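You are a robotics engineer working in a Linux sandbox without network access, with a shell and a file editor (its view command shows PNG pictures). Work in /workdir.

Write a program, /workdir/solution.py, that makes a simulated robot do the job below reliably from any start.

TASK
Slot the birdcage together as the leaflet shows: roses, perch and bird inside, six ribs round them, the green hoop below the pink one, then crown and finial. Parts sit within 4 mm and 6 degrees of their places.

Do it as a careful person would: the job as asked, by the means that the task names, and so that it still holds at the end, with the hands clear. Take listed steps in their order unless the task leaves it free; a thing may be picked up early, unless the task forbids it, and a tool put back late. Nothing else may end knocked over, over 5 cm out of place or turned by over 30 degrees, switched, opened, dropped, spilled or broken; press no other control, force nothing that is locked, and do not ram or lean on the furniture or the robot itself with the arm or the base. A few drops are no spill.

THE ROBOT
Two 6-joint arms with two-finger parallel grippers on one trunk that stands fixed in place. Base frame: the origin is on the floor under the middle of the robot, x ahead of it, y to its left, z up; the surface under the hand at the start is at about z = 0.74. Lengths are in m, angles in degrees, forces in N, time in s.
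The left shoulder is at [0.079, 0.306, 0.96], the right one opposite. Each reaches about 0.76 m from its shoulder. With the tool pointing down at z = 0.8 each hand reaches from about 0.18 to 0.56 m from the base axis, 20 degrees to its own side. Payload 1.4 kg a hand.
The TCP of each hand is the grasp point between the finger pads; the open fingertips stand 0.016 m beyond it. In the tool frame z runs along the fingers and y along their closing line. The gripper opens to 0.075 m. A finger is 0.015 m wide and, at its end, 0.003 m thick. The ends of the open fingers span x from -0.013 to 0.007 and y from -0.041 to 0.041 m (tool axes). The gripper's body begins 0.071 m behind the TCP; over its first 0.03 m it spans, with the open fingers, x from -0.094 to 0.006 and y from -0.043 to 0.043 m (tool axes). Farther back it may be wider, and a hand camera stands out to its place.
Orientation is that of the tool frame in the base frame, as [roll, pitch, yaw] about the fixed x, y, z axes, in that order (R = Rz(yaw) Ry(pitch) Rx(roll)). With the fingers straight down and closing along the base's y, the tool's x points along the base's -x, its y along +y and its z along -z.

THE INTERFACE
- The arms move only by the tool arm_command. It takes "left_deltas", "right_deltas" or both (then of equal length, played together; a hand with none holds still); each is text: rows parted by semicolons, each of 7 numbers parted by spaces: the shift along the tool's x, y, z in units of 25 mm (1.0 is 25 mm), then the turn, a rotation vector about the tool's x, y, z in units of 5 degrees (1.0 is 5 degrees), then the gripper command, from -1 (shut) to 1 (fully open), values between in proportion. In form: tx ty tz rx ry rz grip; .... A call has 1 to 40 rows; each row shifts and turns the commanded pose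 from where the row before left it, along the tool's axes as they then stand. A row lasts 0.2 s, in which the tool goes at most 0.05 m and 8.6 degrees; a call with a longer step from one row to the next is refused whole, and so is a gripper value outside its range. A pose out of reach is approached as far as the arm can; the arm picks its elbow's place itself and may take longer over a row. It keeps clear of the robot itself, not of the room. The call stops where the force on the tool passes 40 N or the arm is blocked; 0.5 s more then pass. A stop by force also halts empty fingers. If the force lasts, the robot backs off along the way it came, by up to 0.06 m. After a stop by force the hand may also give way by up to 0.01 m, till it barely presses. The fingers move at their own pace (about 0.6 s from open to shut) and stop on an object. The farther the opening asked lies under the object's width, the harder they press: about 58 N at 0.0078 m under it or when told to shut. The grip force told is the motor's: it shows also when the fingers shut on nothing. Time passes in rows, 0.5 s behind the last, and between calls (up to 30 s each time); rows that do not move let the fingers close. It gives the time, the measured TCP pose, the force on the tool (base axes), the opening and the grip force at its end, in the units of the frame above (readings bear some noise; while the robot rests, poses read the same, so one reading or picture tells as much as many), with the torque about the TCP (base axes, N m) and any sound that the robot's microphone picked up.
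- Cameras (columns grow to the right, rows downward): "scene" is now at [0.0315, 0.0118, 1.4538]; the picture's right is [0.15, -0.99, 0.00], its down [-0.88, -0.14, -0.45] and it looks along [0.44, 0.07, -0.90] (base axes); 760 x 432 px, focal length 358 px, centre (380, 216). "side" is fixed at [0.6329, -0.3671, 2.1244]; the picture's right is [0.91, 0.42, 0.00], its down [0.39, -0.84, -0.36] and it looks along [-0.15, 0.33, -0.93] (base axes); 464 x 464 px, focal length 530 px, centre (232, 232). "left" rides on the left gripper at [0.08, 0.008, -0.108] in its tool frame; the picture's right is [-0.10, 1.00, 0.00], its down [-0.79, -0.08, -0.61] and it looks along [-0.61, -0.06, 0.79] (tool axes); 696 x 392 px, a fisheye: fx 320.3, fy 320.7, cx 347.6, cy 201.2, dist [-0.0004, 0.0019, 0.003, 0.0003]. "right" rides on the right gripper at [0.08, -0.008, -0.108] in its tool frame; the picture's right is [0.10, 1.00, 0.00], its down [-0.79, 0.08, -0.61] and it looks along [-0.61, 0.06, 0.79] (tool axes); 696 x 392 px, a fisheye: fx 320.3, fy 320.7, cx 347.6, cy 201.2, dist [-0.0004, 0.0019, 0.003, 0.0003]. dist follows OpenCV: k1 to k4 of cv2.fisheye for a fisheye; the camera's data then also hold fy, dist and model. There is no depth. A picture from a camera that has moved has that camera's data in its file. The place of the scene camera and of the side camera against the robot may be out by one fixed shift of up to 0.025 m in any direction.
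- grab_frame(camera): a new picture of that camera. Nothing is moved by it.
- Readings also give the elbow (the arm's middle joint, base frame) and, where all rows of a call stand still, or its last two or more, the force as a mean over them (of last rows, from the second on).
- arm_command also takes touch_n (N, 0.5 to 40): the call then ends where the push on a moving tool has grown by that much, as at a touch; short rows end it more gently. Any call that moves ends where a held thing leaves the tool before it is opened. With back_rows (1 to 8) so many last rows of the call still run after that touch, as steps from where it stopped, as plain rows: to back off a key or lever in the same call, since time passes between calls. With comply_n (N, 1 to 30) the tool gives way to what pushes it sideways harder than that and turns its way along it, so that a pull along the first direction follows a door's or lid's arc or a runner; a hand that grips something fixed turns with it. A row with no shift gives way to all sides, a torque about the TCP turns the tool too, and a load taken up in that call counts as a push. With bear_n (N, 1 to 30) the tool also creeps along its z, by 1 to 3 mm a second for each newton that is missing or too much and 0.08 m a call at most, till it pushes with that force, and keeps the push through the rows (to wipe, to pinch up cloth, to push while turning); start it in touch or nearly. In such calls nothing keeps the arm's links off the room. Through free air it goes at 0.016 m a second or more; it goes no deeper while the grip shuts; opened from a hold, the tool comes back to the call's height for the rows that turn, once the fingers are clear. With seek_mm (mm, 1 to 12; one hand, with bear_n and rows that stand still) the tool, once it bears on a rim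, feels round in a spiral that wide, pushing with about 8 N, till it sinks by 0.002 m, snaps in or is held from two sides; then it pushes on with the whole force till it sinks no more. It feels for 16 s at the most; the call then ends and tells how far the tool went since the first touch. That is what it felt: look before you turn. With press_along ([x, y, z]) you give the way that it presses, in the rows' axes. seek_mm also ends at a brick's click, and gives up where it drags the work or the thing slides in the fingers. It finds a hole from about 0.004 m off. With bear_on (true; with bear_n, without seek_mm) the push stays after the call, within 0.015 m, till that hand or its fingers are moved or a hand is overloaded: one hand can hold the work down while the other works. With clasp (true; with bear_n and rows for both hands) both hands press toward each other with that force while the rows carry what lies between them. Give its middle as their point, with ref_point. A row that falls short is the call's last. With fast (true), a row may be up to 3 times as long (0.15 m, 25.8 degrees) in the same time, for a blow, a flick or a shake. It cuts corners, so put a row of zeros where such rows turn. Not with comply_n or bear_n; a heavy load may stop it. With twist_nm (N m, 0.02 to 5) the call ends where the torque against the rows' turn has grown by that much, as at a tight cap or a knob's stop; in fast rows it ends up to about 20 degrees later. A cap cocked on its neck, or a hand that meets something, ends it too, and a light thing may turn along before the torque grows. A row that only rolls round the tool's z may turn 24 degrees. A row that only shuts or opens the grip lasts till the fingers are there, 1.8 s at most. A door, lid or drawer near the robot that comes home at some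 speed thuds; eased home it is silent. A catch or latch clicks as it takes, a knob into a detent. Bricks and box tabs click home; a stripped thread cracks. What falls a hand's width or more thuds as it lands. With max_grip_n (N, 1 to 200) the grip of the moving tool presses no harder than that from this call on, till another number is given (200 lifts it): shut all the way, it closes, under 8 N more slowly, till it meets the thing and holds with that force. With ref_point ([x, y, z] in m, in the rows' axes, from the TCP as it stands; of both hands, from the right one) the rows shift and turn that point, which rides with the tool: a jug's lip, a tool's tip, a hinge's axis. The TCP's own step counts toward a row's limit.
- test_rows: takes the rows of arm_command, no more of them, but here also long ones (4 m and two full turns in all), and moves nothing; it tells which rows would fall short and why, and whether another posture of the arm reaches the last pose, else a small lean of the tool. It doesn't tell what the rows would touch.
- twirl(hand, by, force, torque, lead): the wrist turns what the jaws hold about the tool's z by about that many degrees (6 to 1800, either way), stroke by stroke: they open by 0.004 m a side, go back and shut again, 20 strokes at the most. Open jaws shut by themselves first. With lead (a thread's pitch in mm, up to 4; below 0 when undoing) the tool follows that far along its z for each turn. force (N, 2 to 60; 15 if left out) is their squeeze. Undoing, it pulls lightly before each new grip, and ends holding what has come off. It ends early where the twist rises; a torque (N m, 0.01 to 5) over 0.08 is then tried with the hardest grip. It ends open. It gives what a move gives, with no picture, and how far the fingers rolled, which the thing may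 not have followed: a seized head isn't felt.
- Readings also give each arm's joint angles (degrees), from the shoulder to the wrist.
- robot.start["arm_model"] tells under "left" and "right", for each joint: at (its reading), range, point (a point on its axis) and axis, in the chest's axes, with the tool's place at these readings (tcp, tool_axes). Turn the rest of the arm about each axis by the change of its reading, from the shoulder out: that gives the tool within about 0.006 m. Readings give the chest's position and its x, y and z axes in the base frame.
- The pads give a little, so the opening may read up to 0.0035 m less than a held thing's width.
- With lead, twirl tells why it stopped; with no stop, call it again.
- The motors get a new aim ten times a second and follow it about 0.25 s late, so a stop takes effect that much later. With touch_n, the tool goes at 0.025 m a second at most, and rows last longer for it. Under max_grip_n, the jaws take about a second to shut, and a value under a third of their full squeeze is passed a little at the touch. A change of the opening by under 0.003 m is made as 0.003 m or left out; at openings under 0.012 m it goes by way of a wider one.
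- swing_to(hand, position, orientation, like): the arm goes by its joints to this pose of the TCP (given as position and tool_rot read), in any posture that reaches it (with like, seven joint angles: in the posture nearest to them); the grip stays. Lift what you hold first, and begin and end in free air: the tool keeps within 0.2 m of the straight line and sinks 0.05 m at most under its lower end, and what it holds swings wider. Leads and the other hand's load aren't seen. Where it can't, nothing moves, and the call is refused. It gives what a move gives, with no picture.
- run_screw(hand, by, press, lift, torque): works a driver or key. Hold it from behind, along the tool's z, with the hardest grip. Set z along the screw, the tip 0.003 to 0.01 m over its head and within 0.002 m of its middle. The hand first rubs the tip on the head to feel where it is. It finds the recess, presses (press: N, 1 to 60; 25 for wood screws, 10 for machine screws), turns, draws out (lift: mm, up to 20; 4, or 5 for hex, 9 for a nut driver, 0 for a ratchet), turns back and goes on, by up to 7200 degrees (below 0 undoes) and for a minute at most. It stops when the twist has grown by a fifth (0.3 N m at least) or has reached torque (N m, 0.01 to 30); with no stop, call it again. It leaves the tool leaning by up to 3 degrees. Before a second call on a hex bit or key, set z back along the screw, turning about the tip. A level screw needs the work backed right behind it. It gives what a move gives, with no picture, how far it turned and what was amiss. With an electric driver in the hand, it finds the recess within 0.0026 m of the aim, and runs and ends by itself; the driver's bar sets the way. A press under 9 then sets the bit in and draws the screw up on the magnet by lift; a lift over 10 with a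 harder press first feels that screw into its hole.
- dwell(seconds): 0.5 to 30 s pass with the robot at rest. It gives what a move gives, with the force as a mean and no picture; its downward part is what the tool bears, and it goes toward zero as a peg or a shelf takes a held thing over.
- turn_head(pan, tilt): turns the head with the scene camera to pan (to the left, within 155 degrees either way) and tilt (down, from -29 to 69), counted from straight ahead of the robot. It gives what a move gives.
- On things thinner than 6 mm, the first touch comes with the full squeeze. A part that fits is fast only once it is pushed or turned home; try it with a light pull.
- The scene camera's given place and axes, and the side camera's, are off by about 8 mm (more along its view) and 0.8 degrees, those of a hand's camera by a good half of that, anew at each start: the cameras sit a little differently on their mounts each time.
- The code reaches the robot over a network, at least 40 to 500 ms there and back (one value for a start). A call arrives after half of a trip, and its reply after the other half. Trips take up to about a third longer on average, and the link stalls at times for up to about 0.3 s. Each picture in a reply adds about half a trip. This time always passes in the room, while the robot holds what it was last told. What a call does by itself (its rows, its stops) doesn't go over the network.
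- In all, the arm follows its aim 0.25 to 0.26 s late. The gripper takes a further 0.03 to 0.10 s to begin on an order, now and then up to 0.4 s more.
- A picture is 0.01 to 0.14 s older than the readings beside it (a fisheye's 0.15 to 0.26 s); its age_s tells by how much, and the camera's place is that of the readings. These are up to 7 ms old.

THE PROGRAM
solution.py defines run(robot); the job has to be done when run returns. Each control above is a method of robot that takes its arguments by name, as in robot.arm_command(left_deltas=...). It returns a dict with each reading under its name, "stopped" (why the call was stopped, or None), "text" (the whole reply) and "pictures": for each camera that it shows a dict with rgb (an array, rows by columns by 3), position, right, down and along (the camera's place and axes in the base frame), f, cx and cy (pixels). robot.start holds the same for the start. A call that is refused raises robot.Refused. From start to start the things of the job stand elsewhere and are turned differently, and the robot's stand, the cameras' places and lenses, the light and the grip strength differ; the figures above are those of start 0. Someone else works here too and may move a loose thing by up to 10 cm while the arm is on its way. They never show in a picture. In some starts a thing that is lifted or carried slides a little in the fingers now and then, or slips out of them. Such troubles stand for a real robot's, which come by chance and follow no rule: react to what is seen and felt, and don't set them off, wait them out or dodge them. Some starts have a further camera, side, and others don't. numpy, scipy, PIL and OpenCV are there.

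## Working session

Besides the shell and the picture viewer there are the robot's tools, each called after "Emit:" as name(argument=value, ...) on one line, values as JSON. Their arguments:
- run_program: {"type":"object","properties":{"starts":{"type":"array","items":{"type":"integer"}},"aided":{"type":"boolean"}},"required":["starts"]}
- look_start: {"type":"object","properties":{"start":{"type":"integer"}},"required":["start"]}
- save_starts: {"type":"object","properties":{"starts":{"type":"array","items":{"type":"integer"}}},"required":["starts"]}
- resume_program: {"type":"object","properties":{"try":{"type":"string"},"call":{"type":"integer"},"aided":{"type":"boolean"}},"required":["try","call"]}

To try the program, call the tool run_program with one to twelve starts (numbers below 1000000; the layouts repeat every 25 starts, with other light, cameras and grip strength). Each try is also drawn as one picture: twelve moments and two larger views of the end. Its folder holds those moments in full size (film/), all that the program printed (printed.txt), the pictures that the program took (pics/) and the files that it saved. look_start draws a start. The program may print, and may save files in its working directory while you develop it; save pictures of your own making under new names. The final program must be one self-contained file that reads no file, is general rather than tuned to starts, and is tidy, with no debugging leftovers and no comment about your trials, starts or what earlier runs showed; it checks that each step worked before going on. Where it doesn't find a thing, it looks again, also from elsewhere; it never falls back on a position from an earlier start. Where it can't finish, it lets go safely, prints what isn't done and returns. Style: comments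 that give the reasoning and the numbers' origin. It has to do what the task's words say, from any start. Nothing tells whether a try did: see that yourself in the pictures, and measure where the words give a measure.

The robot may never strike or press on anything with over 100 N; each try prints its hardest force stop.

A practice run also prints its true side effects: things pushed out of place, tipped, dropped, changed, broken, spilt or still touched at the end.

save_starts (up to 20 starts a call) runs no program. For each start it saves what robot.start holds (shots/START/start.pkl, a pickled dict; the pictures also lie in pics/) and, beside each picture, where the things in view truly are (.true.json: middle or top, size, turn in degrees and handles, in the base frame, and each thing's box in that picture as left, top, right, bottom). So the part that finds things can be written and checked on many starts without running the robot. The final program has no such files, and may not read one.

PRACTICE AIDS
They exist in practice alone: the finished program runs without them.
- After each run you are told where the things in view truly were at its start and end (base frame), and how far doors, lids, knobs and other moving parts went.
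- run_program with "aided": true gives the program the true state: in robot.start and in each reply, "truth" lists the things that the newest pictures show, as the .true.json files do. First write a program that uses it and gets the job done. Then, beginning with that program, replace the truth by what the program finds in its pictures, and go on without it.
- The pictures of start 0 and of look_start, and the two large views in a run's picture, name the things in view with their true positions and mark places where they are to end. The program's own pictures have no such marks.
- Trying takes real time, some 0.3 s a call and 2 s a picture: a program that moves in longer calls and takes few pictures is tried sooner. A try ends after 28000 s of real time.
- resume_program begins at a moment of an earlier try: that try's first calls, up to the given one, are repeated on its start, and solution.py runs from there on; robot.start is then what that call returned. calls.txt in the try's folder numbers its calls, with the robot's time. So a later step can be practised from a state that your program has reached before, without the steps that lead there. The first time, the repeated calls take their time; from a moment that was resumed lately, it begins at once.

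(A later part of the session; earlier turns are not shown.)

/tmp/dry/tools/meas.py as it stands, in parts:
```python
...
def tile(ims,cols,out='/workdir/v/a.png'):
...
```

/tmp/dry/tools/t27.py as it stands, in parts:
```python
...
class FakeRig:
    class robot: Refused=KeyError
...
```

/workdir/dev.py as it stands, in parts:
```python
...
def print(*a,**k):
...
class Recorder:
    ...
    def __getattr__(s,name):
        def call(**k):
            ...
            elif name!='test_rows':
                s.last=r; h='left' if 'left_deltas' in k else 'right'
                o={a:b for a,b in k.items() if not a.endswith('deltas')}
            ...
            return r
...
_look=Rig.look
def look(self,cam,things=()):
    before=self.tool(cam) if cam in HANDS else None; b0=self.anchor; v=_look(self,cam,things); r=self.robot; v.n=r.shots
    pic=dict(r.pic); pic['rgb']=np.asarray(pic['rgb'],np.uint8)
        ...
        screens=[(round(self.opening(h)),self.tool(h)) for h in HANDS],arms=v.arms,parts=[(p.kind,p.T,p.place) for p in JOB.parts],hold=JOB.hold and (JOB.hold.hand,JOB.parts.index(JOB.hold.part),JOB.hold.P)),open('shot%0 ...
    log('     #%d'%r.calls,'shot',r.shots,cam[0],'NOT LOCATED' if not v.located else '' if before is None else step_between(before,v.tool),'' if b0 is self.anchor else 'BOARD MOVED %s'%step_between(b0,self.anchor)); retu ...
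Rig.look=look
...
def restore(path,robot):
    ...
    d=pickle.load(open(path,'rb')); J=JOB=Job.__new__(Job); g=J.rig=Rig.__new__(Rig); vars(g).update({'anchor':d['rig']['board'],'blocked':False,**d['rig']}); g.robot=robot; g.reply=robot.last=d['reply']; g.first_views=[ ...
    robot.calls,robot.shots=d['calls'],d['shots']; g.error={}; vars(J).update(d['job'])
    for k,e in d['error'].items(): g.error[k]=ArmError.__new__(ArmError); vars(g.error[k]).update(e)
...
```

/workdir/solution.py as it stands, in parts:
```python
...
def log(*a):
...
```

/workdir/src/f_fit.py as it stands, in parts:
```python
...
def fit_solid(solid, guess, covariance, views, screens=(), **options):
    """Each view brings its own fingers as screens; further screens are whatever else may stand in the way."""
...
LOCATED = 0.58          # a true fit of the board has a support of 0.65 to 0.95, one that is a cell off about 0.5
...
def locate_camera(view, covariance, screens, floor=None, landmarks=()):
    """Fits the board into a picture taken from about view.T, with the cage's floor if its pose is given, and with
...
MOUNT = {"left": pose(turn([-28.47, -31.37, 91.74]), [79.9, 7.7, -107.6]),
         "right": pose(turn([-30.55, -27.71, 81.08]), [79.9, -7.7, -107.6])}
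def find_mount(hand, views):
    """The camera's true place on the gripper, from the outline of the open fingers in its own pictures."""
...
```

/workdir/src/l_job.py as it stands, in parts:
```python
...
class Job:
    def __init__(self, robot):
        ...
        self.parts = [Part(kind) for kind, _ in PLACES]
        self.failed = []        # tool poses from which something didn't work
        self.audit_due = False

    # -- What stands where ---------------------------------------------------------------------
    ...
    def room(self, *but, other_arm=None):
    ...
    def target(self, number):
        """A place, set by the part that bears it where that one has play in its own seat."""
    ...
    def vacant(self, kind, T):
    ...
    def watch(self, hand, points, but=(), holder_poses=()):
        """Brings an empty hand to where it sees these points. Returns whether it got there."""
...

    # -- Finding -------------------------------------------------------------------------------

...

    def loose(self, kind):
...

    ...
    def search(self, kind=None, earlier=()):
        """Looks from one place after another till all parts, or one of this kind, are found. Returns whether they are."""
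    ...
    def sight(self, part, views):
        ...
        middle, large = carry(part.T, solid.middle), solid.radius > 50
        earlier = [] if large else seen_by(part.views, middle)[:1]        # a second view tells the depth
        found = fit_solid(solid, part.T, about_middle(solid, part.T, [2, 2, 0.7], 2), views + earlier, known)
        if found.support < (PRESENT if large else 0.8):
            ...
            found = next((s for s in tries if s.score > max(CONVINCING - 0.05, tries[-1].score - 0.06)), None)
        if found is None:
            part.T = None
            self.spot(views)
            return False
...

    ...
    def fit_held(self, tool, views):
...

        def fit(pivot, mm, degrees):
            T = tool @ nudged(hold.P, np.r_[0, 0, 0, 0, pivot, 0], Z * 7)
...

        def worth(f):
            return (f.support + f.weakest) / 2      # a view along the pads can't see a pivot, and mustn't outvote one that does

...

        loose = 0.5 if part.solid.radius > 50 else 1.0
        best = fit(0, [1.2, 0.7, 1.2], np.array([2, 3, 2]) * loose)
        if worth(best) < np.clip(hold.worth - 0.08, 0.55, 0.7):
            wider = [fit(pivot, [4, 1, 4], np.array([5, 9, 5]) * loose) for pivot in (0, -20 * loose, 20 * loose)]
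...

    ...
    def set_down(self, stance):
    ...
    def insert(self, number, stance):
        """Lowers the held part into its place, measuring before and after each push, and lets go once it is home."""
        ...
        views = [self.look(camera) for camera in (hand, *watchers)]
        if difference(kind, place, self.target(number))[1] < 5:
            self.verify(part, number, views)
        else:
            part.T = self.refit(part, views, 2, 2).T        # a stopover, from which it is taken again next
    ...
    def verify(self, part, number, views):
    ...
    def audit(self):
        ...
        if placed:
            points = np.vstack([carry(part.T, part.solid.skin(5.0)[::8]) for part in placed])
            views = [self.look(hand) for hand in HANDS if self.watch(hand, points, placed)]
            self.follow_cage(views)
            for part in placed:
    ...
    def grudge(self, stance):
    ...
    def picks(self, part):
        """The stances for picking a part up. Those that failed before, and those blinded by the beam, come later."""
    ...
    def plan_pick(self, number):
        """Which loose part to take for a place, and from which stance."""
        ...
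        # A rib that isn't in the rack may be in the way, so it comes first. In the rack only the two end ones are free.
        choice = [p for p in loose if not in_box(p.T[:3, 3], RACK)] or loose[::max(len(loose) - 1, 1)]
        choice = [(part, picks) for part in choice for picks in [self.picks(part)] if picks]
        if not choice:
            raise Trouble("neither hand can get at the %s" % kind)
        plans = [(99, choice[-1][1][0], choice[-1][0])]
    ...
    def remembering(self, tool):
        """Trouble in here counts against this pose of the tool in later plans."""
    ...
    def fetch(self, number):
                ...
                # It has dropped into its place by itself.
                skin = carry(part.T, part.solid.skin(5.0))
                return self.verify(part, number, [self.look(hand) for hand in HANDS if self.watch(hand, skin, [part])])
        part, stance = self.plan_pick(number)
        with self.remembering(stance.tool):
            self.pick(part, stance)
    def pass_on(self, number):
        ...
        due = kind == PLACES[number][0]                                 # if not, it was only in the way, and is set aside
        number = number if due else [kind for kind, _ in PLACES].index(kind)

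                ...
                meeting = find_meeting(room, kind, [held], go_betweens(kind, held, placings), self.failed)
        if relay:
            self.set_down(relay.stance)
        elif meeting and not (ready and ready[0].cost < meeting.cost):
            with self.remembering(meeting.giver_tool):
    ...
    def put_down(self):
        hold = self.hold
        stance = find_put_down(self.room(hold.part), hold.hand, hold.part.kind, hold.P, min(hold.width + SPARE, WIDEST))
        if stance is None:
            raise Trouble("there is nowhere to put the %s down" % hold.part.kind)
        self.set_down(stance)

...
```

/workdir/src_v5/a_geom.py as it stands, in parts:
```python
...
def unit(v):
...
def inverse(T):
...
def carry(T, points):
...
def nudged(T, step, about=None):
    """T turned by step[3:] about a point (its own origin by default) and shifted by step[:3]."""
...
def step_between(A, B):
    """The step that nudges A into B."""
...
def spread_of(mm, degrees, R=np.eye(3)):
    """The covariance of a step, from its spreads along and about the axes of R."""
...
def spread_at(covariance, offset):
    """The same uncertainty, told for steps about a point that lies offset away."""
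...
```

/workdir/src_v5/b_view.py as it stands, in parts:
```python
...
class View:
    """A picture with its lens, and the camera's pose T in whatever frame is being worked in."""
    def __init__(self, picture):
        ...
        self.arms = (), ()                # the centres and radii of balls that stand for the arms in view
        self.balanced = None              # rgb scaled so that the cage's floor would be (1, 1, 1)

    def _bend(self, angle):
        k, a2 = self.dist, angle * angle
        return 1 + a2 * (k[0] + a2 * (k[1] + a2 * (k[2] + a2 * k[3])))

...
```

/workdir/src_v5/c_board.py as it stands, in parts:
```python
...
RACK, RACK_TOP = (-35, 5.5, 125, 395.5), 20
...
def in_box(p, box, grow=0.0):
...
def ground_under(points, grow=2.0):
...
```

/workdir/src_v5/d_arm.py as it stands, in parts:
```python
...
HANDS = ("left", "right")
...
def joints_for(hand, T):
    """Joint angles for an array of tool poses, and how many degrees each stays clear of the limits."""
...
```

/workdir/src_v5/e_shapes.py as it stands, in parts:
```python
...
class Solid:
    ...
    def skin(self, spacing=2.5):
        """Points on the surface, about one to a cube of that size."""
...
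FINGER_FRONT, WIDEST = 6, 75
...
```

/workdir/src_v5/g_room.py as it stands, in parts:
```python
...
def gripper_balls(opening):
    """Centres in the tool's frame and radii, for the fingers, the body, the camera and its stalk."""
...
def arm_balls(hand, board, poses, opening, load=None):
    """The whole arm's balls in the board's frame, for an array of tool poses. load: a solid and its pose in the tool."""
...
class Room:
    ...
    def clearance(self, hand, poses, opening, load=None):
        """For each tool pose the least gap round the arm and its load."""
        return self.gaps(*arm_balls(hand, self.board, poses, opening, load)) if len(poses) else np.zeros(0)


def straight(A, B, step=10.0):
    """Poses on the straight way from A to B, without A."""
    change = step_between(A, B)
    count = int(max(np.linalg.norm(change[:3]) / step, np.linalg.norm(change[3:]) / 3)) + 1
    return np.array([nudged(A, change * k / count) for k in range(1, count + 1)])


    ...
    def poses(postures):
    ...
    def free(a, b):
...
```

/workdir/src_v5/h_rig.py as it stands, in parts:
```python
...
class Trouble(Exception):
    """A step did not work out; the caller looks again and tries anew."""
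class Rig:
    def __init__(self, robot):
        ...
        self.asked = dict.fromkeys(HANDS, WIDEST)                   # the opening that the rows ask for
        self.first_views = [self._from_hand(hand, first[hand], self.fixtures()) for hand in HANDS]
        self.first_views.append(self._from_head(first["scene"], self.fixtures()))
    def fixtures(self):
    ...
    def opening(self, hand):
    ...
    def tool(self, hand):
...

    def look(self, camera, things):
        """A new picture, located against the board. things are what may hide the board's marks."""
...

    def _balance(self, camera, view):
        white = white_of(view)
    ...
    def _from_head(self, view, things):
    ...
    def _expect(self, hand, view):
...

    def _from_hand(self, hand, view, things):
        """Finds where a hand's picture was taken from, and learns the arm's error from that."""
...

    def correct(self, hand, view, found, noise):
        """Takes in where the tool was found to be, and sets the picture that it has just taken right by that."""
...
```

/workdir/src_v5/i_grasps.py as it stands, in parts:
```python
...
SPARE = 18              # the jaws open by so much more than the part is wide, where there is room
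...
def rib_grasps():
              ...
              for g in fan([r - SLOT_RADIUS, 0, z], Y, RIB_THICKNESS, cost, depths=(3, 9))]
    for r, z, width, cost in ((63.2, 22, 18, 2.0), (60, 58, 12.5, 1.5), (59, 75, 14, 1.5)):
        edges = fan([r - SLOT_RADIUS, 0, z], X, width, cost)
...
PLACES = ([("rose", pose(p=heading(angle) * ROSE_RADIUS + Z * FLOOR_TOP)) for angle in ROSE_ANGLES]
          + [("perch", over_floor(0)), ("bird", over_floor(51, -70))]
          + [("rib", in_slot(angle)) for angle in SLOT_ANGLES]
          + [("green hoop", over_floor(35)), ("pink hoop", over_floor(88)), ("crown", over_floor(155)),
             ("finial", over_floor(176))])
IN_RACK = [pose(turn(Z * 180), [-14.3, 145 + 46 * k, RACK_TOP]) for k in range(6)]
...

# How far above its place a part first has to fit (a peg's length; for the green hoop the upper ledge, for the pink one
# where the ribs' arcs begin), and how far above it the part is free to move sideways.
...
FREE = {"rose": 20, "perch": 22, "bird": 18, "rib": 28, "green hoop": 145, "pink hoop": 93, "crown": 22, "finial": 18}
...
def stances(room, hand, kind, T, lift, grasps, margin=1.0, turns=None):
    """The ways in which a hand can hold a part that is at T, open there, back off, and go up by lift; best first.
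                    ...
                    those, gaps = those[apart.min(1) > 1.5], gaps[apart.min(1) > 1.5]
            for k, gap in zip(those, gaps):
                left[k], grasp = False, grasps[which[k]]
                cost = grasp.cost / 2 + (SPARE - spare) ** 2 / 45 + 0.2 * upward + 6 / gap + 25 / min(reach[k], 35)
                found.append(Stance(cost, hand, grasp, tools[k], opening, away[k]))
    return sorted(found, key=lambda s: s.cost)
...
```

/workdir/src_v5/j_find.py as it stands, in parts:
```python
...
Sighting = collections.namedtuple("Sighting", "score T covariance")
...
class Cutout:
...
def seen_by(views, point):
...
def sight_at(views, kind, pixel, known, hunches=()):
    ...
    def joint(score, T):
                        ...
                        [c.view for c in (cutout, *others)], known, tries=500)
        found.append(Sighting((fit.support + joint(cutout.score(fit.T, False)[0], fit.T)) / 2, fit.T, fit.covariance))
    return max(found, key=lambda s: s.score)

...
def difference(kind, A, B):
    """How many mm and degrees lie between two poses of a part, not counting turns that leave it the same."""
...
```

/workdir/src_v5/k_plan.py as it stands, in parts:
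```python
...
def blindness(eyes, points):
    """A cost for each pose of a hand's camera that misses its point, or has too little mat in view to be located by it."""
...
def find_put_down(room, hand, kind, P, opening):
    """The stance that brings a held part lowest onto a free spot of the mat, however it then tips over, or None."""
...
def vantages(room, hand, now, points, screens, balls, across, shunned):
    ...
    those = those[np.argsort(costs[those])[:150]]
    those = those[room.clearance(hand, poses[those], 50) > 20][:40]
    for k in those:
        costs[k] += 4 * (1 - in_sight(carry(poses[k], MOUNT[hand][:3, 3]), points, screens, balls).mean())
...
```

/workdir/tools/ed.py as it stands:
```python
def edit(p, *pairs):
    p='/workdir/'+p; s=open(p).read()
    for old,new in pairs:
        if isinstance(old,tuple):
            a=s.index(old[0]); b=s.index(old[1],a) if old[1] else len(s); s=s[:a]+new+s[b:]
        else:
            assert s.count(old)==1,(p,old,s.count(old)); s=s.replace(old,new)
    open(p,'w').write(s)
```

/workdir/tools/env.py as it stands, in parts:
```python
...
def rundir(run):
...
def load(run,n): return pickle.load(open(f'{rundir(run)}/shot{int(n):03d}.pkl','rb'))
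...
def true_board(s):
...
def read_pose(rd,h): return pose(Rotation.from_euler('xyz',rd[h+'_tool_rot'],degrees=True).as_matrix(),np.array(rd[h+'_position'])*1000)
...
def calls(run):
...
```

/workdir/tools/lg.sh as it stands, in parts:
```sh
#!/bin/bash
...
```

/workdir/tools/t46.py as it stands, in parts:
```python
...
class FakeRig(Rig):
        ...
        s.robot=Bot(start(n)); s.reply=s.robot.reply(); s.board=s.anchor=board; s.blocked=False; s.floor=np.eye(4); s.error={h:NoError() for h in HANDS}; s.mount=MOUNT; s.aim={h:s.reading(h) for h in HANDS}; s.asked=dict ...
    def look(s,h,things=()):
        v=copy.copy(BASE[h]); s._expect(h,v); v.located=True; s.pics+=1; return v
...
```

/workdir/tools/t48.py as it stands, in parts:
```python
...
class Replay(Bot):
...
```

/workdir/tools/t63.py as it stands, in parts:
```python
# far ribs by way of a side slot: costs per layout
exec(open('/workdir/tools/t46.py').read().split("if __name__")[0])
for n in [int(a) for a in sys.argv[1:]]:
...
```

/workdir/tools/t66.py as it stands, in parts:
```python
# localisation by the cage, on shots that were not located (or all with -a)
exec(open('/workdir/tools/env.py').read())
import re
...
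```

View /workdir/v/a.png

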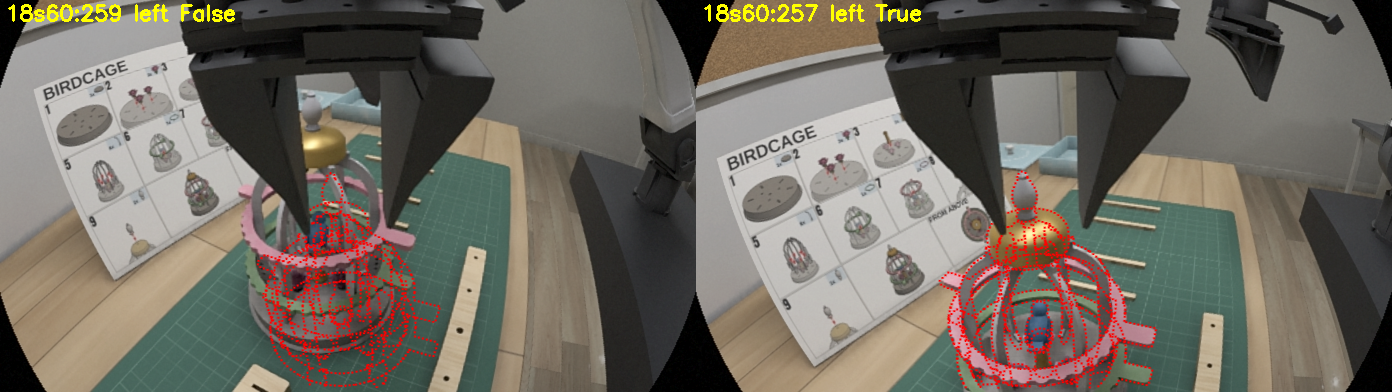

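```bash
cd /workdir && export OMP_NUM_THREADS=1 OPENBLAS_NUM_THREADS=1 && tools/lg.sh 18 60 605 624 200 | grep -v refit; cat > /tmp/q1.py <<'E'
exec(open('/workdir/tools/env.py').read())
C=calls('18s60'); print(C[620][1]['left_deltas'].replace(';','\n'))
E
python /tmp/q1.py
```

```text
 #605 shot 247 r NOT LOCATED 
 =measure sup 0.51 dP [ 0. 0.3 0. -0.2 0.1 0.5] tip [ 1.4 -0.6] h 1.7 lean [-0.3 -1.7]
 #606 arm l 1 {'touch_n': 20} F [-1. 1. 1.] w 14.7/49N 
 #607 shot 248 l NOT LOCATED 
 #608 shot 249 r NOT LOCATED 
 =measure sup 0.51 dP [-0. 0.2 0.1 -0.1 -0.1 0.6] tip [ 1.8 -0.3] h 2.0 lean [-0.2 -2.1]
 #609 arm l 2 F [ 2. -0. 1.] w 14.7/49N 
 #610 shot 250 l NOT LOCATED 
 #611 shot 251 r NOT LOCATED 
 =measure sup 0.49 dP [-0.1 0.3 0.1 -0. 0.1 0.9] tip [-0.3 -0.8] h 2.3 lean [-0. -3.]
 #612 arm l 1 {'max_grip_n': 200} F [-1. -0. 1.] w 33.6/0N 
 #613 arm l 4 F [ 2. -1. -1.] w 33.6/0N 
 #614 shot 252 l NOT LOCATED 
 #615 shot 253 r NOT LOCATED 
PRINT Trying again, as the finial is not to be seen in its place
 search finial
 #616 arm l 17 F [ 0. 0. -0.] w 33.6/0N 
 #617 arm r 10 F [-0. 1. -2.] w 34.4/0N 
 #618 shot 254 l [ 2.2 -0.4 0.8 0.2 -0.2 -0.2] 
 #619 shot 255 r [ 0.3 -0.3 0.3 -0.2 0.1 -0.1] 
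 #620 shot 256 s 
 =search lost []
 audit [state 620] t=1224
 #621 arm l 14 F [-3. 2. -1.] w 33.6/0N 
 =watch True 23/-60/r-4 [-49. 61. 221.]
 #622 shot 257 l [ 7.4 -6. 25.8 -3.2 -3.7 -0.2] 
 #623 arm r 9 F [-3. -1. -1.] w 34.4/0N 
 =watch True 12/1/r-2 [-29. -89. 222.]
 #624 shot 258 r [-0. 1.2 0.4 -0. 0.1 0.1] 
 fetch [state 624] t=1236
-1.4383 -0.5701 0.0769 0.1765 -0.2180 1.2507 -0.093
 -0.9811 -0.4037 0.1174 0.1133 -0.1245 0.8191 -0.093
 -0.9907 -0.4456 0.1746 0.1252 -0.1249 0.8190 -0.093
 -0.9971 -0.4878 0.2318 0.1373 -0.1258 0.8186 -0.093
 -1.0001 -0.5305 0.2884 0.1493 -0.1268 0.8177 -0.093
 -0.9996 -0.5734 0.3444 0.1615 -0.1280 0.8163 -0.093
 -0.9956 -0.6165 0.3995 0.1736 -0.1291 0.8144 -0.093
 -0.9881 -0.6598 0.4534 0.1857 -0.1300 0.8121 -0.093
 -0.9769 -0.7033 0.5060 0.1978 -0.1306 0.8093 -0.093
 -0.9623 -0.7468 0.5569 0.2099 -0.1308 0.8061 -0.093
 -0.9443 -0.7904 0.6057 0.2219 -0.1306 0.8026 -0.093
 -0.9231 -0.8339 0.6523 0.2338 -0.1300 0.7988 -0.093
 -0.8988 -0.8773 0.6964 0.2457 -0.1290 0.7947 -0.093
 -0.8702 -0.9209 0.7386 0.2579 -0.1268 0.7901 -0.093
```

```bash
cd /workdir && cat > /tmp/q2.py <<'E'
import re,glob,numpy as np
for f in sorted(glob.glob('/workdir/runs/01[78]_start*/log.txt')):
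    rows=[]
    for l in open(f):
        m=re.search(r'shot (\d+) ([lr]) \[([^\]]*)\]',l)
        if m: rows.append((int(m[1]),m[2],np.array(m[3].split(),float)))
    big=[(n,h,x.round(1).tolist()) for n,h,x in rows[8:] if np.linalg.norm(x[:3])>7 or np.linalg.norm(x[3:])>2.2]
    print(f.split('/')[-2],len(rows),big)
E
python /tmp/q2.py
```

```text
017_start27 205 []
017_start31 281 []
017_start33 193 []
017_start41 194 []
017_start46 254 [(221, 'r', [6.8, -4.8, 2.9, 0.2, 0.3, 0.5]), (223, 'l', [5.3, 4.7, -2.2, -0.5, -0.3, -0.0])]
017_start47 215 []
017_start49 202 []
017_start53 234 []
018_start51 126 []
018_start57 212 []
018_start59 302 []
018_start60 241 [(38, 'l', [8.3, 11.6, 2.6, -0.2, -0.1, -0.5]), (40, 'l', [-10.1, -9.8, 8.7, -3.3, -1.4, 0.5]), (50, 'l', [10.9, 0.5, 3.2, -0.3, -0.8, 0.4]), (52, 'l', [-8.7, 1.4, -5.8, 0.5, -0.0, -0.5]), (53, 'r', [-9.3, -0.1, -3.2, -0.1, 0.2, -0.0]), (56, 'r', [-7.6, -2.2, 0.9, 0.1, -0.0, -0.2]), (82, 'r', [-8.4, -0.5, 0.6, 0.1, -0.1, -0.2]), (257, 'l', [7.4, -6.0, 25.8, -3.2, -3.7, -0.2]), (261, 'l', [-4.4, 4.2, -16.3, 2.4, 2.1, 0.2])]
018_start62 280 []
018_start63 202 []
018_start65 221 []
018_start79 193 []
```

```bash
cd /workdir && export OMP_NUM_THREADS=1 OPENBLAS_NUM_THREADS=1 && cat > /tmp/q2.py <<'E'
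exec(open('/workdir/tools/env.py').read())
import re
for run_ in '18s60 18s57 18s63 18s79 18s65 18s59 18s62 17s27 17s33 17s41 17s47 17s49 17s53'.split():
    C=calls(run_); rows=[]
    # latency: clock gap of 1-row jaw calls etc.
    gaps=[]
    for a,b in zip(C,C[1:]):
        if a[0]==b[0]=='arm_command' and 'touch_n' not in b[1] and 'max_grip_n' not in b[1]:
            n=[v for k,v in b[1].items() if k.endswith('deltas')][0].count(';')+1; gaps.append(b[2]['clock']-a[2]['clock']-.2*n-.5)
    X_,Y_,ages=[],[],[]
    for l in open(rundir(run_)+'/log.txt'):
        m=re.search(r'#(\d+) shot (\d+) ([lr]) \[([^\]]*)\]',l)
        if not m or int(m[2])<8: continue
        i=int(m[1]); name,k,r=C[i-2]; h={'l':'left','r':'right'}[m[3]]
        if name!='arm_command' or h+'_deltas' not in k: continue
        last=np.array(k[h+'_deltas'].split(';')[-1].split(),float); R=read_pose(r,h)[:3,:3]
        mv=R@last[:3]*25; s=np.array(m[4].split(),float)[:3]
        if np.linalg.norm(mv)>15: X_.append(np.linalg.norm(mv)); Y_.append(s@unit(mv)); 
    print(run_,'min gap %.2f med %.2f'%(np.percentile(gaps,5),np.median(gaps)),'n',len(X_),'along last row:',np.round(sorted(Y_),1), 'age',load(run_,20)['pic']['age_s'],load(run_,30)['pic']['age_s'])
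E
python /tmp/q2.py
```

```text
18s60 min gap 0.20 med 0.30 n 15 along last row: [-6.4 -2.5 -2.3 -1.2 -1.  -0.9 -0.5 -0.2  0.4  0.5  0.5  1.   1.   1.7  2.2] age 0.191 0.2
18s57 min gap 0.30 med 0.40 n 8 along last row: [-0.4 -0.3 -0.2 -0.2 -0.  -0.   0.   0.5] age 0.202 0.193
18s63 min gap 0.20 med 0.30 n 8 along last row: [-1.4 -0.9 -0.7 -0.4 -0.3 -0.1  0.   1.5] age 0.21 0.206
18s79 min gap 0.20 med 0.30 n 7 along last row: [-0.6 -0.2 -0.2  0.5  0.6  0.6  1.3] age 0.173 0.198
18s65 min gap 0.10 med 0.10 n 8 along last row: [-2.2 -1.3 -1.2 -1.2 -0.5 -0.1 -0.1  0.4] age 0.209 0.241
18s59 min gap 0.10 med 0.10 n 13 along last row: [-0.9 -0.7 -0.6 -0.5 -0.4 -0.4 -0.2 -0.1  0.   0.1  0.1  0.3  0.4] age 0.238 0.231
18s62 min gap 0.10 med 0.20 n 12 along last row: [-1.7 -1.6 -1.5 -1.  -0.9 -0.8 -0.8 -0.8 -0.4 -0.3  0.4  0.4] age 0.244 0.234
17s27 min gap 0.20 med 0.20 n 4 along last row: [-0.7 -0.5 -0.4  0.3] age 0.238 0.186
17s33 min gap 0.10 med 0.20 n 3 along last row: [-1.6 -1.3  0.9] age 0.2 0.21
17s41 min gap 0.40 med 0.50 n 5 along last row: [-0.5 -0.4  0.   0.   0.8] age 0.221 0.222
17s47 min gap 0.10 med 0.10 n 5 along last row: [-2.  -1.   0.6  0.7  0.9] age 0.188 0.196
17s49 min gap 0.10 med 0.20 n 4 along last row: [-0.7 -0.2 -0.1  0.2] age 0.218 0.198
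17s53 min gap 0.20 med 0.20 n 6 along last row: [-0.7 -0.1  0.1  0.4  0.7  1. ] age 0.158 0.184
```

```bash
cd /workdir && export OMP_NUM_THREADS=1 OPENBLAS_NUM_THREADS=1 && cat > /tmp/q2.py <<'E'
exec(open('/workdir/tools/env.py').read())
np.set_printoptions(precision=1)
B=true_board(60); last=None
for n in range(1,265):
    try: d=load('18s60',n)
    except Exception: continue
    if d['cam']!='left' or not d['located']: continue
    R=read_pose(d['read'],'left'); q=joints_for('left',R)[0]
    if last is not None and np.abs(q-last).max()<6: continue
    last=q; T=B@d['tool']; q2=joints_for('left',T)[0]
    print(n,'q',q.round(0),'dq',q2-q,'w',step_between(R,T),'F',d['read']['left_wrist_force'],'hold',d['hold'] and d['hold'][0])
E
python /tmp/q2.py
```

```text
1 q [19.  1. 96. 77. -6. 22.] dq [ 0.9 -5.8  4.8 -5.6  3.5 -3.7] w [-4.  11.1  3.4  4.8 -5.   5.1] F [-0.3, 0.4, -0.9] hold None
7 q [-31.  42.  65.  73. -27.  77.] dq [ -2.8  -7.   10.7 -11.    4.5  -7.5] w [-7.5 -6.7  2.3  1.1 -5.6  4.4] F [0.4, -0.4, 0.7] hold right
21 q [-12.  22.  97.  41. -46.  57.] dq [-1.9 -6.8  8.7 -9.3  4.6 -6.6] w [-10.   -1.9   4.3   1.6  -3.4   4.3] F [2.3, 0.1, 0.7] hold right
31 q [-27.  42.  67.  58. -35.  62.] dq [ -2.5  -7.2  10.9 -11.3   4.8  -7.3] w [-7.9 -7.1  5.5  0.8 -4.6  4.7] F [-3.4, 1.9, -1.0] hold right
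38 q [ 27.  21. 144.  26. -35. -75.] dq [ 2.1 -4.   4.6 -5.   4.1 -1.4] w [-8.3 12.6 -7.3  5.4 -1.1  2.6] F [-0.5, -0.1, 0.4] hold None
39 q [ 21.  19. 148.  20. -35. -83.] dq [ 1.9 -4.3  4.9 -5.1  3.8 -1.9] w [-6.8 12.1 -5.4  4.9 -1.8  3.2] F [0.6, 0.7, -1.0] hold left
40 q [-51.  47.  88.  -0.  40. -28.] dq [-3.8 -3.8  6.3 -7.2  5.9 -7.4] w [-20.9 -14.8  20.5  -7.8  -5.8   4.3] F [-1.1, 1.0, 0.5] hold left
50 q [-32.  29. 110.  31.   4. -12.] dq [-3.3 -5.   6.7 -7.8  4.6 -7.7] w [ -4.4 -12.5   5.8  -1.6  -7.4   5.1] F [-0.6, -0.5, 1.2] hold None
52 q [-34.  61.  54.  65. -59.  -2.] dq [ -2.6  -8.3  15.2 -15.2   4.7  -8.3] w [-17.6  -7.7  -8.    2.7  -3.7   2.4] F [-0.2, -1.4, 1.3] hold left
55 q [-31.  62.  49.  74. -59.   4.] dq [ -2.6  -9.6  17.5 -16.1   4.6  -8.1] w [-20.1  -6.8  -9.3   3.1  -3.8   1.8] F [2.3, -1.4, -0.4] hold right
57 q [-29.  37.  67.  56. -29.  44.] dq [ -2.7  -6.8  10.1 -10.1   5.   -7.1] w [-9.6 -8.8  7.2 -0.2 -4.2  5.1] F [-2.4, 1.2, -0.3] hold right
64 q [-29.  38.  72.  49. -29.  45.] dq [ -2.7  -6.7   9.9 -10.1   5.   -7.1] w [-10.   -8.7   8.1  -0.2  -4.2   5.2] F [0.0, 0.8, 1.7] hold None
69 q [-35.  47.  61.  49. -26.  39.] dq [ -2.8  -7.1  11.6 -11.3   5.2  -7.2] w [-11.6 -10.5   8.1  -1.   -4.1   5.4] F [-1.3, 0.7, -0.3] hold right
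78 q [-28.  52.  81. -10. -60.  28.] dq [-2.2 -4.7  7.8 -8.9  4.6 -5.5] w [-15.   -9.7  13.   -0.7  -0.9   3.2] F [-0.4, 0.3, 0.5] hold None
93 q [-46.  54.  48.  58.  22. -36.] dq [ -3.5  -7.   12.2 -10.4   5.1  -7.9] w [-13.1 -19.4  10.7  -4.9  -7.1   5. ] F [-4.0, 3.5, -0.6] hold None
98 q [-49.  42.  70.  41.   7. -10.] dq [-3.7 -5.2  8.2 -8.7  5.4 -7.5] w [-15.6 -18.4  12.3  -4.8  -5.1   5.4] F [-2.1, 3.3, -0.9] hold right
108 q [-29.  58.  40.  61. -29.  44.] dq [ -2.6 -11.1  20.1 -15.4   5.1  -6.9] w [-14.7  -7.8   5.1   0.1  -3.9   5.2] F [-0.2, -0.7, 0.8] hold right
131 q [-39.  41.  74.  40. -24.  36.] dq [ -3.2  -6.1  10.6 -10.6   5.5  -7.5] w [-15.8  -8.6   3.4  -0.8  -3.7   5.5] F [-2.1, 3.1, -0.6] hold right
142 q [-37.  42.  71.  38.  -8.  11.] dq [-3.2 -6.3  9.8 -9.9  5.2 -7. ] w [-13.2 -14.1  11.8  -3.   -4.8   5.5] F [-2.8, 3.4, -0.1] hold None
147 q [-48.  40.  73.  39.   7. -11.] dq [-3.7 -5.1  7.8 -8.4  5.4 -7.5] w [-15.2 -17.8  12.5  -4.9  -5.1   5.5] F [-1.9, 3.9, -0.5] hold right
157 q [-31.  41.  69.  54. -34.  58.] dq [ -2.8  -7.   11.1 -11.6   5.   -7.6] w [-10.4  -8.2   3.8   0.4  -4.4   4.9] F [2.3, -0.9, 0.0] hold right
166 q [ -8.  12. 128.   2.   2.  -1.] dq [-1.9 -6.3  6.6 -6.6  4.3 -6.1] w [-6.5 -3.9 17.9 -1.8 -6.7  5.5] F [-0.9, 0.0, 1.0] hold None
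168 q [-42.  33.  97.  12.   6.  -4.] dq [-3.6 -4.8  6.9 -8.1  5.7 -7.2] w [-15.  -14.4  17.   -5.2  -4.6   5.5] F [0.3, 0.7, 0.1] hold left
174 q [-43.  30. 104.   8.   6.  -5.] dq [-3.5 -4.6  6.5 -7.9  5.7 -7.2] w [-13.4 -12.8  16.6  -5.2  -4.7   5.6] F [1.6, -1.1, -0.3] hold None
176 q [ -0.  12. 131.  -1.  -2.   4.] dq [-1.  -6.4  6.6 -6.6  3.8 -5.6] w [-6.5  0.4 17.8 -1.  -6.3  5.8] F [0.1, -0.5, 1.0] hold None
177 q [  0.  15. 124.   2.  -4.   5.] dq [-0.9 -6.2  6.9 -7.1  3.8 -5.6] w [-6.5 -0.  17.5 -0.9 -6.2  5.7] F [-1.4, 0.3, -0.8] hold left
178 q [-26.  52.  59.  51. -44.  60.] dq [ -2.2  -8.1  13.9 -13.1   4.9  -7.2] w [-11.2  -4.9   3.9   1.1  -3.4   4.6] F [-1.1, 0.6, 0.2] hold left
193 q [-20.  42.  59.  63. -48.  65.] dq [ -2.   -8.3  13.  -12.    4.6  -6.9] w [-10.6  -3.3   2.4   1.8  -3.2   4.1] F [-4.6, 0.9, -1.1] hold right
209 q [-20.  44.  50.  70. -48.  66.] dq [ -1.9  -9.2  14.8 -12.8   4.6  -6.9] w [-10.5  -3.1   2.1   1.8  -3.1   4.1] F [0.5, -0.1, 0.0] hold right
225 q [-23.  27.  68.  57. -39.  45.] dq [ -2.5  -7.3   9.8 -10.    5.   -7.1] w [-10.1  -6.5   9.2  -0.3  -3.4   5. ] F [-1.3, -0.2, -0.5] hold right
240 q [-45.  40.  96.  36.  -1.  84.] dq [-3.6 -4.5  6.9 -8.8  4.6 -8. ] w [-10.3 -10.3  10.6  -2.7  -6.6   5.2] F [0.7, -0.4, 0.2] hold None
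254 q [17. -1. 98. 80. -7. 21.] dq [ 0.8 -5.9  4.8 -5.4  3.5 -3.6] w [-4.1 10.1  1.9  4.7 -5.   4.8] F [1.0, 0.8, -0.6] hold None
257 q [-36.  54.  29.  82. -13.  26.] dq [ -2.9 -13.8  19.  -16.8   4.7  -7.2] w [ -2.5 -19.2  32.5  -4.7  -9.2   5.4] F [-2.7, 1.5, -0.8] hold None
261 q [-41.  41.  43.  75. -23.  33.] dq [ -3.4  -8.6  13.5 -11.8   5.5  -7.8] w [-13.  -12.3   7.8  -1.3  -4.5   5.5] F [-3.4, 2.5, -0.9] hold None
263 q [-28.  38.  63.  58. -29.  45.] dq [ -2.5  -7.5  11.5 -11.    5.   -7.3] w [-9.7 -7.   6.4 -0.3 -4.2  5.5] F [3.3, -2.1, 0.2] hold None
```

```bash
cd /workdir && export OMP_NUM_THREADS=1 OPENBLAS_NUM_THREADS=1 && cat > /tmp/e1.py <<'E'
exec(open('/workdir/tools/ed.py').read())
edit('src/h_rig.py',
(('    def look(self, camera, things):','    def _balance'),'''    def look(self, camera, things, cage):
        """A new picture, located against the board. things may hide the board's marks; cage is what is built so far."""
        def grab():
            return View(self.robot.grab_frame(camera=camera)["pictures"][camera])

        if camera not in HANDS:
            return self._from_head(grab(), things)
        view = self._from_hand(camera, grab(), things, cage, spread_of(2, 0.3))
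        if view.has_mat and not view.located:
            # Either the picture caught the arm before it was at rest, or the board has been pushed.
            view = self._from_hand(camera, grab(), things, cage, spread_of(12, 1.5))
        return view

'''),
('''        self.first_views = [self._from_hand(hand, first[hand], self.fixtures()) for hand in HANDS]''',
 '''        self.first_views = [self._from_hand(hand, first[hand], self.fixtures(), (), spread_of(4, 0.5)) for hand in HANDS]'''),
(('    def _from_hand(self, hand, view, things):','    def correct('),'''    def _from_hand(self, hand, view, things, cage, leeway):
        """Finds where a hand's picture was taken from, and learns the arm's error from that."""
        self._balance(hand, view)
        view.opening = self.opening(hand)
        if len(self.finger_views[hand]) < 4 and self.asked[hand] > 30:
            self.finger_views[hand].append(view)
            self.mount[hand] = find_mount(hand, self.finger_views[hand])[0]
        self._expect(hand, view)
        spread = 2 * self.doubt(hand, view.T[:3, 3]) + leeway
        fit = locate_camera(view, spread, things, self.floor)
        view.has_mat = fit.count > 80
        if view.has_mat:
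            fit = fit if fit.support > LOCATED else locate_camera(view, spread, things)     # the floor may have been nudged
            view.located, noise = fit.support > LOCATED and fit.count > 80, 0.3 * fit.covariance + spread_of(0.1, 0.03)
        else:
            # The cage itself has to serve, though its parts have play and their edges are fainter.
            fit = locate_camera(view, spread, things, self.floor, cage)
            view.located, noise = fit.support > 0.5 and fit.count > 100, 2 * fit.covariance + spread_of(0.5, 0.1)
        if view.located:
            found = fit.T @ inverse(self.mount[hand])
            noise = spread_at(noise, (found - fit.T)[:3, 3])
            # What the arm's own error can't account for is put down to the board, which lies loose on the table.
            surprise, doubt = step_between(found, view.tool), self.doubt(hand, view.tool[:3, 3]) + noise
            if view.has_mat and np.linalg.norm(surprise[:2]) > 3 + 3 * np.sqrt(np.trace(doubt[:2, :2])):
                self.anchor = self.anchor @ nudged(np.eye(4), surprise * [1, 1, 0, 0, 0, 1], found[:3, 3])
            self.correct(hand, view, found, noise)
        return view

'''))
edit('dev.py',
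("def look(self,cam,things=()):","def look(self,cam,things,cage):"),
("v=_look(self,cam,things)","v=_look(self,cam,things,cage)"),
("'NOT LOCATED' if not v.located else","'' if getattr(v,'has_mat',1) else 'NOMAT','NOT LOCATED' if not v.located else"))
edit('tools/t46.py',("def look(s,h,things=()):","def look(s,h,things=(),cage=()):"))
E
python /tmp/e1.py && grep -n "located" src/b_view.py
```

```text
(no output)
```

```bash
cd /workdir && export OMP_NUM_THREADS=1 OPENBLAS_NUM_THREADS=1 && cat > /tmp/e2.py <<'E'
exec(open('/workdir/tools/ed.py').read())
edit('src/b_view.py',
('''        self.balanced = None              # rgb scaled so that the cage's floor would be (1, 1, 1)
''','''        self.balanced = None              # rgb scaled so that the cage's floor would be (1, 1, 1)
        self.has_mat = True               # whether enough of the board's marks are in view
        self.located = False              # whether T has been found from the picture itself
        self.tool = self.opening = None   # of the hand that the camera rides on
'''))
edit('src/k_plan.py',
('''    those = those[room.clearance(hand, poses[those], 50) > 20][:40]
''','''    costs[those] += blindness(poses[those] @ MOUNT[hand], np.tile(middle, (len(those), 1)))
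    those = those[np.argsort(costs[those])]
    those = those[room.clearance(hand, poses[those], 50) > 20][:40]
'''))
edit('src/i_grasps.py',
("((63.2, 22, 18, 2.0), (60, 58, 12.5, 1.5), (59, 75, 14, 1.5))","((63.2, 22, 18, 2.4), (60, 58, 12.5, 2.8), (59, 75, 14, 3.0))"),
('''            for k, gap in zip(those, gaps):
                left[k], grasp = False, grasps[which[k]]
                cost = grasp.cost / 2 + (SPARE - spare) ** 2 / 45 + 0.2 * upward + 6 / gap + 25 / min(reach[k], 35)
''','''            # A hold turns out some degrees off the planned one, which swings the camera and the wrist by some 8 mm.
            risks = max(margin - 0.4, 0) * np.maximum(10 - room.outer_clearance(hand, tools[those]), 0)
            for k, gap, risk in zip(those, gaps, risks):
                left[k], grasp = False, grasps[which[k]]
                cost = grasp.cost / 2 + (SPARE - spare) ** 2 / 45 + 0.2 * upward + 6 / gap + 25 / min(reach[k], 35) + risk
'''))
edit('src/g_room.py',
('''        return self.gaps(*arm_balls(hand, self.board, poses, opening, load)) if len(poses) else np.zeros(0)
''','''        return self.gaps(*arm_balls(hand, self.board, poses, opening, load)) if len(poses) else np.zeros(0)

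    def outer_clearance(self, hand, poses):
        """The same for all that lies behind the fingers, whose balls are the larger ones."""
        if not len(poses):
            return np.zeros(0)
        centres, radii = arm_balls(hand, self.board, poses, 0)
        return self.gaps(centres[:, radii > 15.5], radii[radii > 15.5])
'''))
edit('src/l_job.py',
(('        def fit(pivot, mm, degrees):','        def worth(f):'),'''        def fit(pivot, mm, degrees, depth=1.0):
            T, pads = tool @ nudged(hold.P, np.r_[0, 0, 0, 0, pivot, 0], Z * 7), carry(tool, Z * 7)
            sight = unit(pads - views[0].T[:3, 3])
            squash = block_diag(np.eye(3) - (1 - depth) * np.outer(sight, sight), np.eye(3))
            spread = squash @ spread_of(mm, degrees, tool[:3, :3]) @ squash
            return fit_solid(part.solid, T, spread_at(spread, T[:3, 3] - pads), views, known)

'''),
('''        best = fit(0, [1.2, 0.7, 1.2], np.array([2, 3, 2]) * loose)
''','''        # One camera alone tells the distance so badly that a small part would creep along its sight from fit to fit.
        best = fit(0, [1.2, 0.7, 1.2], np.array([2, 3, 2]) * loose, 0.2 if len(views) == 1 else 1.0)
'''))
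E
python /tmp/e2.py && python - <<'E'
exec(open('/workdir/tools/env.py').read())
c,r=gripper_balls(0); print(sorted(set(r.round(1))))
E
```

```text
[np.float64(1.3), np.float64(1.6), np.float64(1.9), np.float64(2.3), np.float64(2.6), np.float64(2.9), np.float64(3.2), np.float64(3.6), np.float64(4.5), np.float64(5.7), np.float64(7.2), np.float64(9.2), np.float64(10.0), np.float64(11.6), np.float64(16.0), np.float64(22.0), np.float64(32.0)]
```

```bash
cd /workdir && export OMP_NUM_THREADS=1 OPENBLAS_NUM_THREADS=1 && cat > /tmp/e3.py <<'E'
exec(open('/workdir/tools/ed.py').read())
edit('src/g_room.py',("centres[:, radii > 15.5], radii[radii > 15.5]","centres[:, radii > 15], radii[radii > 15]"))
edit('src/j_find.py',
('''        found.append(Sighting((fit.support + joint(cutout.score(fit.T, False)[0], fit.T)) / 2, fit.T, fit.covariance))
''','''        corners = carry(fit.T, solid.all_corners)
        score = (fit.support + joint(cutout.score(fit.T, False)[0], fit.T)) / 2
        found.append(Sighting(score * ((corners[:, 2] - ground_under(corners)).min() > -8), fit.T, fit.covariance))
'''))
edit('src/l_job.py',
('''        self.failed = []        # tool poses from which something didn't work
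''','''        self.failed = []        # tool poses from which something didn't work
        self.last_pick = None   # the tool pose from which a part was last picked up
'''),
('''    # -- Finding ---''','''    def close_views(self, parts):
        """Pictures of these parts from both hands, as far as each can get a sight of them."""
        points = np.vstack([carry(part.T, part.solid.skin(5.0)) for part in parts])
        return [self.look(hand) for hand in HANDS if self.watch(hand, points[::len(points) // 300 + 1], parts)]

    # -- Finding ---'''),
('''            points = np.vstack([carry(part.T, part.solid.skin(5.0)[::8]) for part in placed])
            views = [self.look(hand) for hand in HANDS if self.watch(hand, points, placed)]
''','''            views = self.close_views(placed)
'''),
('''                skin = carry(part.T, part.solid.skin(5.0))
                return self.verify(part, number, [self.look(hand) for hand in HANDS if self.watch(hand, skin, [part])])
        part, stance = self.plan_pick(number)
''','''                return self.verify(part, number, self.close_views([part]))
        part, stance = self.plan_pick(number)
        self.last_pick = stance.tool
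'''),
('''        choice = [p for p in loose if not in_box(p.T[:3, 3], RACK)] or loose[::max(len(loose) - 1, 1)]
        choice = [(part, picks) for part in choice for picks in [self.picks(part)] if picks]
        if not choice:
''','''        free = [p for p in loose if not in_box(p.T[:3, 3], RACK)] or loose[::max(len(loose) - 1, 1)]
        choice = [(part, picks) for part in free for picks in [self.picks(part)] if picks]
        if not choice:
            self.sight(free[0], self.close_views(free[:1]))         # it may lie otherwise than it seemed to
'''),
('''        earlier = [] if large else seen_by(part.views, middle)[:1]        # a second view tells the depth
''','''        earlier = [] if large else seen_by(part.views, middle)[:1]        # a second view tells the depth
'''),
('''        if found is None:
            part.T = None
''','''        if found is None or not views:
            part.T = None
'''),
('''        if relay:
            self.set_down(relay.stance)
''','''        if relay and not (ready and ready[0].cost < relay.cost):
            self.failed.append(self.last_pick)
            self.set_down(relay.stance)
'''),
('''        hold = self.hold
        stance = find_put_down(self.room(hold.part), hold.hand, hold.part.kind, hold.P, min(hold.width + SPARE, WIDEST))
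        if stance is None:
            raise Trouble("there is nowhere to put the %s down" % hold.part.kind)
''','''        hold, kind, room = self.hold, self.hold.part.kind, self.room(self.hold.part)
        self.failed.append(self.last_pick)
        # A rib is hard to get up off the mat, so it goes back into the rack if it can.
        slots = [T for T in IN_RACK if kind == "rib" and hold.troubles < 7 and self.vacant(kind, T)]
        returns = [s for T in slots for s in stances(room, hold.hand, kind, T, FREE[kind], [hold.stance().grasp], 0.4)]
        if returns:
            stance = min(returns, key=lambda s: s.cost + self.grudge(s))
            with self.remembering(stance.tool):
                return self.insert(first_place(kind), stance)
        stance = find_put_down(room, hold.hand, kind, hold.P, min(hold.width + SPARE, WIDEST))
        if stance is None:
            raise Trouble("there is nowhere to put the %s down" % kind)
'''),
("number = number if due else [kind for kind, _ in PLACES].index(kind)","number = number if due else first_place(kind)"),
('''        if difference(kind, place, self.target(number))[1] < 5:
            self.verify(part, number, views)
''','''        if max(difference(kind, place, self.target(number))) < 5:
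            self.verify(part, number, views)
'''),
)
edit('src/i_grasps.py',
('''# How far above its place''','''
def first_place(kind):
    return [name for name, _ in PLACES].index(kind)


# How far above its place'''))
E
python /tmp/e3.py && sed -n '/^IN_RACK/,/^ENTRY/p' src/i_grasps.py && grep -n "RACK" src/c_board.py src/e_shapes.py
```

```text
IN_RACK = [pose(turn(Z * 180), [-14.3, 145 + 46 * k, RACK_TOP]) for k in range(6)]
ON_RAILS = {"green hoop": pose(p=[10, -187, 8]), "pink hoop": pose(p=[10, -366, 8])}


def first_place(kind):
    return [name for name, _ in PLACES].index(kind)


# How far above its place a part first has to fit (a peg's length; for the green hoop the upper ledge, for the pink one
# where the ribs' arcs begin), and how far above it the part is free to move sideways.
ENTRY = {"rose": 8, "perch": 10, "bird": 8, "rib": 18, "green hoop": 52, "pink hoop": 24, "crown": 10, "finial": 8}
src/c_board.py:14:RACK, RACK_TOP = (-35, 5.5, 125, 395.5), 20
src/c_board.py:18:BATTENS = [(RACK, RACK_TOP), (STRIP, STRIP_TOP), *RAILS]
src/c_board.py:56:        bare &= ~in_box(eye[:2] + slope * (eye[2] - share * RACK_TOP), RACK)
```

```bash
cd /workdir && cat > /tmp/e4.py <<'E'
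exec(open('/workdir/tools/ed.py').read())
edit('src/l_job.py',("if max(difference(kind, place, self.target(number))) < 5:","if difference(kind, place, self.target(number))[1] < 5:"))
edit('dev.py',("g.error={}; vars(J).update(d['job'])","g.error={}; vars(J).update({'last_pick':np.eye(4),**d['job']})"))
E
python /tmp/e4.py; for f in runs/018_start*/log.txt; do echo $f; grep -E "SHORT|PRINT|LEANT" $f | cut -c1-200 | uniq -f1 -c | head -24; done
```

```text
runs/018_start51/log.txt
     14  2513 PRINT Trying again, as neither hand can get at the rib
      1  2778 PRINT Not in place: rib, rib, rib, rib, rib, rib, green hoop, pink hoop, crown, finial
runs/018_start57/log.txt
      1  1833 PRINT Trying again, as the fingers shut to 14 mm on the bird
      1  5647 PRINT The birdcage is together.
runs/018_start59/log.txt
      1  3013 PRINT Trying again, as the rib doesn't go into its place
      1  6159 PRINT Trying again, as the finial has turned too far in the fingers
      1  6376 PRINT The crown is out of its place again.
      1  6932 PRINT Trying again, as the finial can't be made out in the fingers
      1  7031 PRINT The crown is out of its place again.
      1  7216 PRINT Trying again, as the crown sits 6 mm and 6 degrees off its place
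      1  7248 PRINT The pink hoop is out of its place again.
      1  7539 PRINT Trying again, as the pink hoop is not to be seen in its place
      1  7867 PRINT Not in place: pink hoop, crown, finial
runs/018_start60/log.txt
      1  2113      #205 arm l 21  F [-0. -0.  1.] w 3.4/56N  SHORT row 10 (row 10: the arm is stretched; short by 0.009 m and 4.0 degrees)
      1  2113 PRINT Trying again, as the left hand was stopped on its way: row 10 (row 10: the arm is stretched; short by 0.009 m and 4.0 degrees)
      1  3384 PRINT Trying again, as the rib doesn't go into its place
      1  6128 PRINT Trying again, as the finial is not to be seen in its place
      1  6222      #625 arm l 2  F [0. 0. 1.] w 33.6/0N  SHORT row 2 (row 2: joint 4 at its end (1 is at the shoulder); short by 0.02 m and 3.0 degrees)
      1  6222 PRINT Trying again, as the left hand was stopped on its way: row 2 (row 2: joint 4 at its end (1 is at the shoulder); short by 0.02 m and 3.0 degrees)
      1  6347 PRINT The birdcage is together.
runs/018_start62/log.txt
      2  5702 PRINT Trying again, as the finial doesn't come to stand over its place
      1  7067 PRINT The crown is out of its place again.
      1  7732 PRINT Not in place: pink hoop, crown
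runs/018_start63/log.txt
      1  4855 PRINT The birdcage is together.
runs/018_start65/log.txt
      1   261 PRINT Trying again, as the rose is no longer where it was
      1  3653 PRINT Trying again, as the right hand was stopped on its way: stopped in row 4 (right hand): the held thing left the tool; the commanded pose is now the measured one
      1  4726 PRINT Trying again, as the right hand was stopped on its way: stopped in row 11 (right hand): the held thing left the tool; the commanded pose is now the measured one
      1  5203 PRINT The birdcage is together.
runs/018_start79/log.txt
      1  4769 PRINT The birdcage is together.
```

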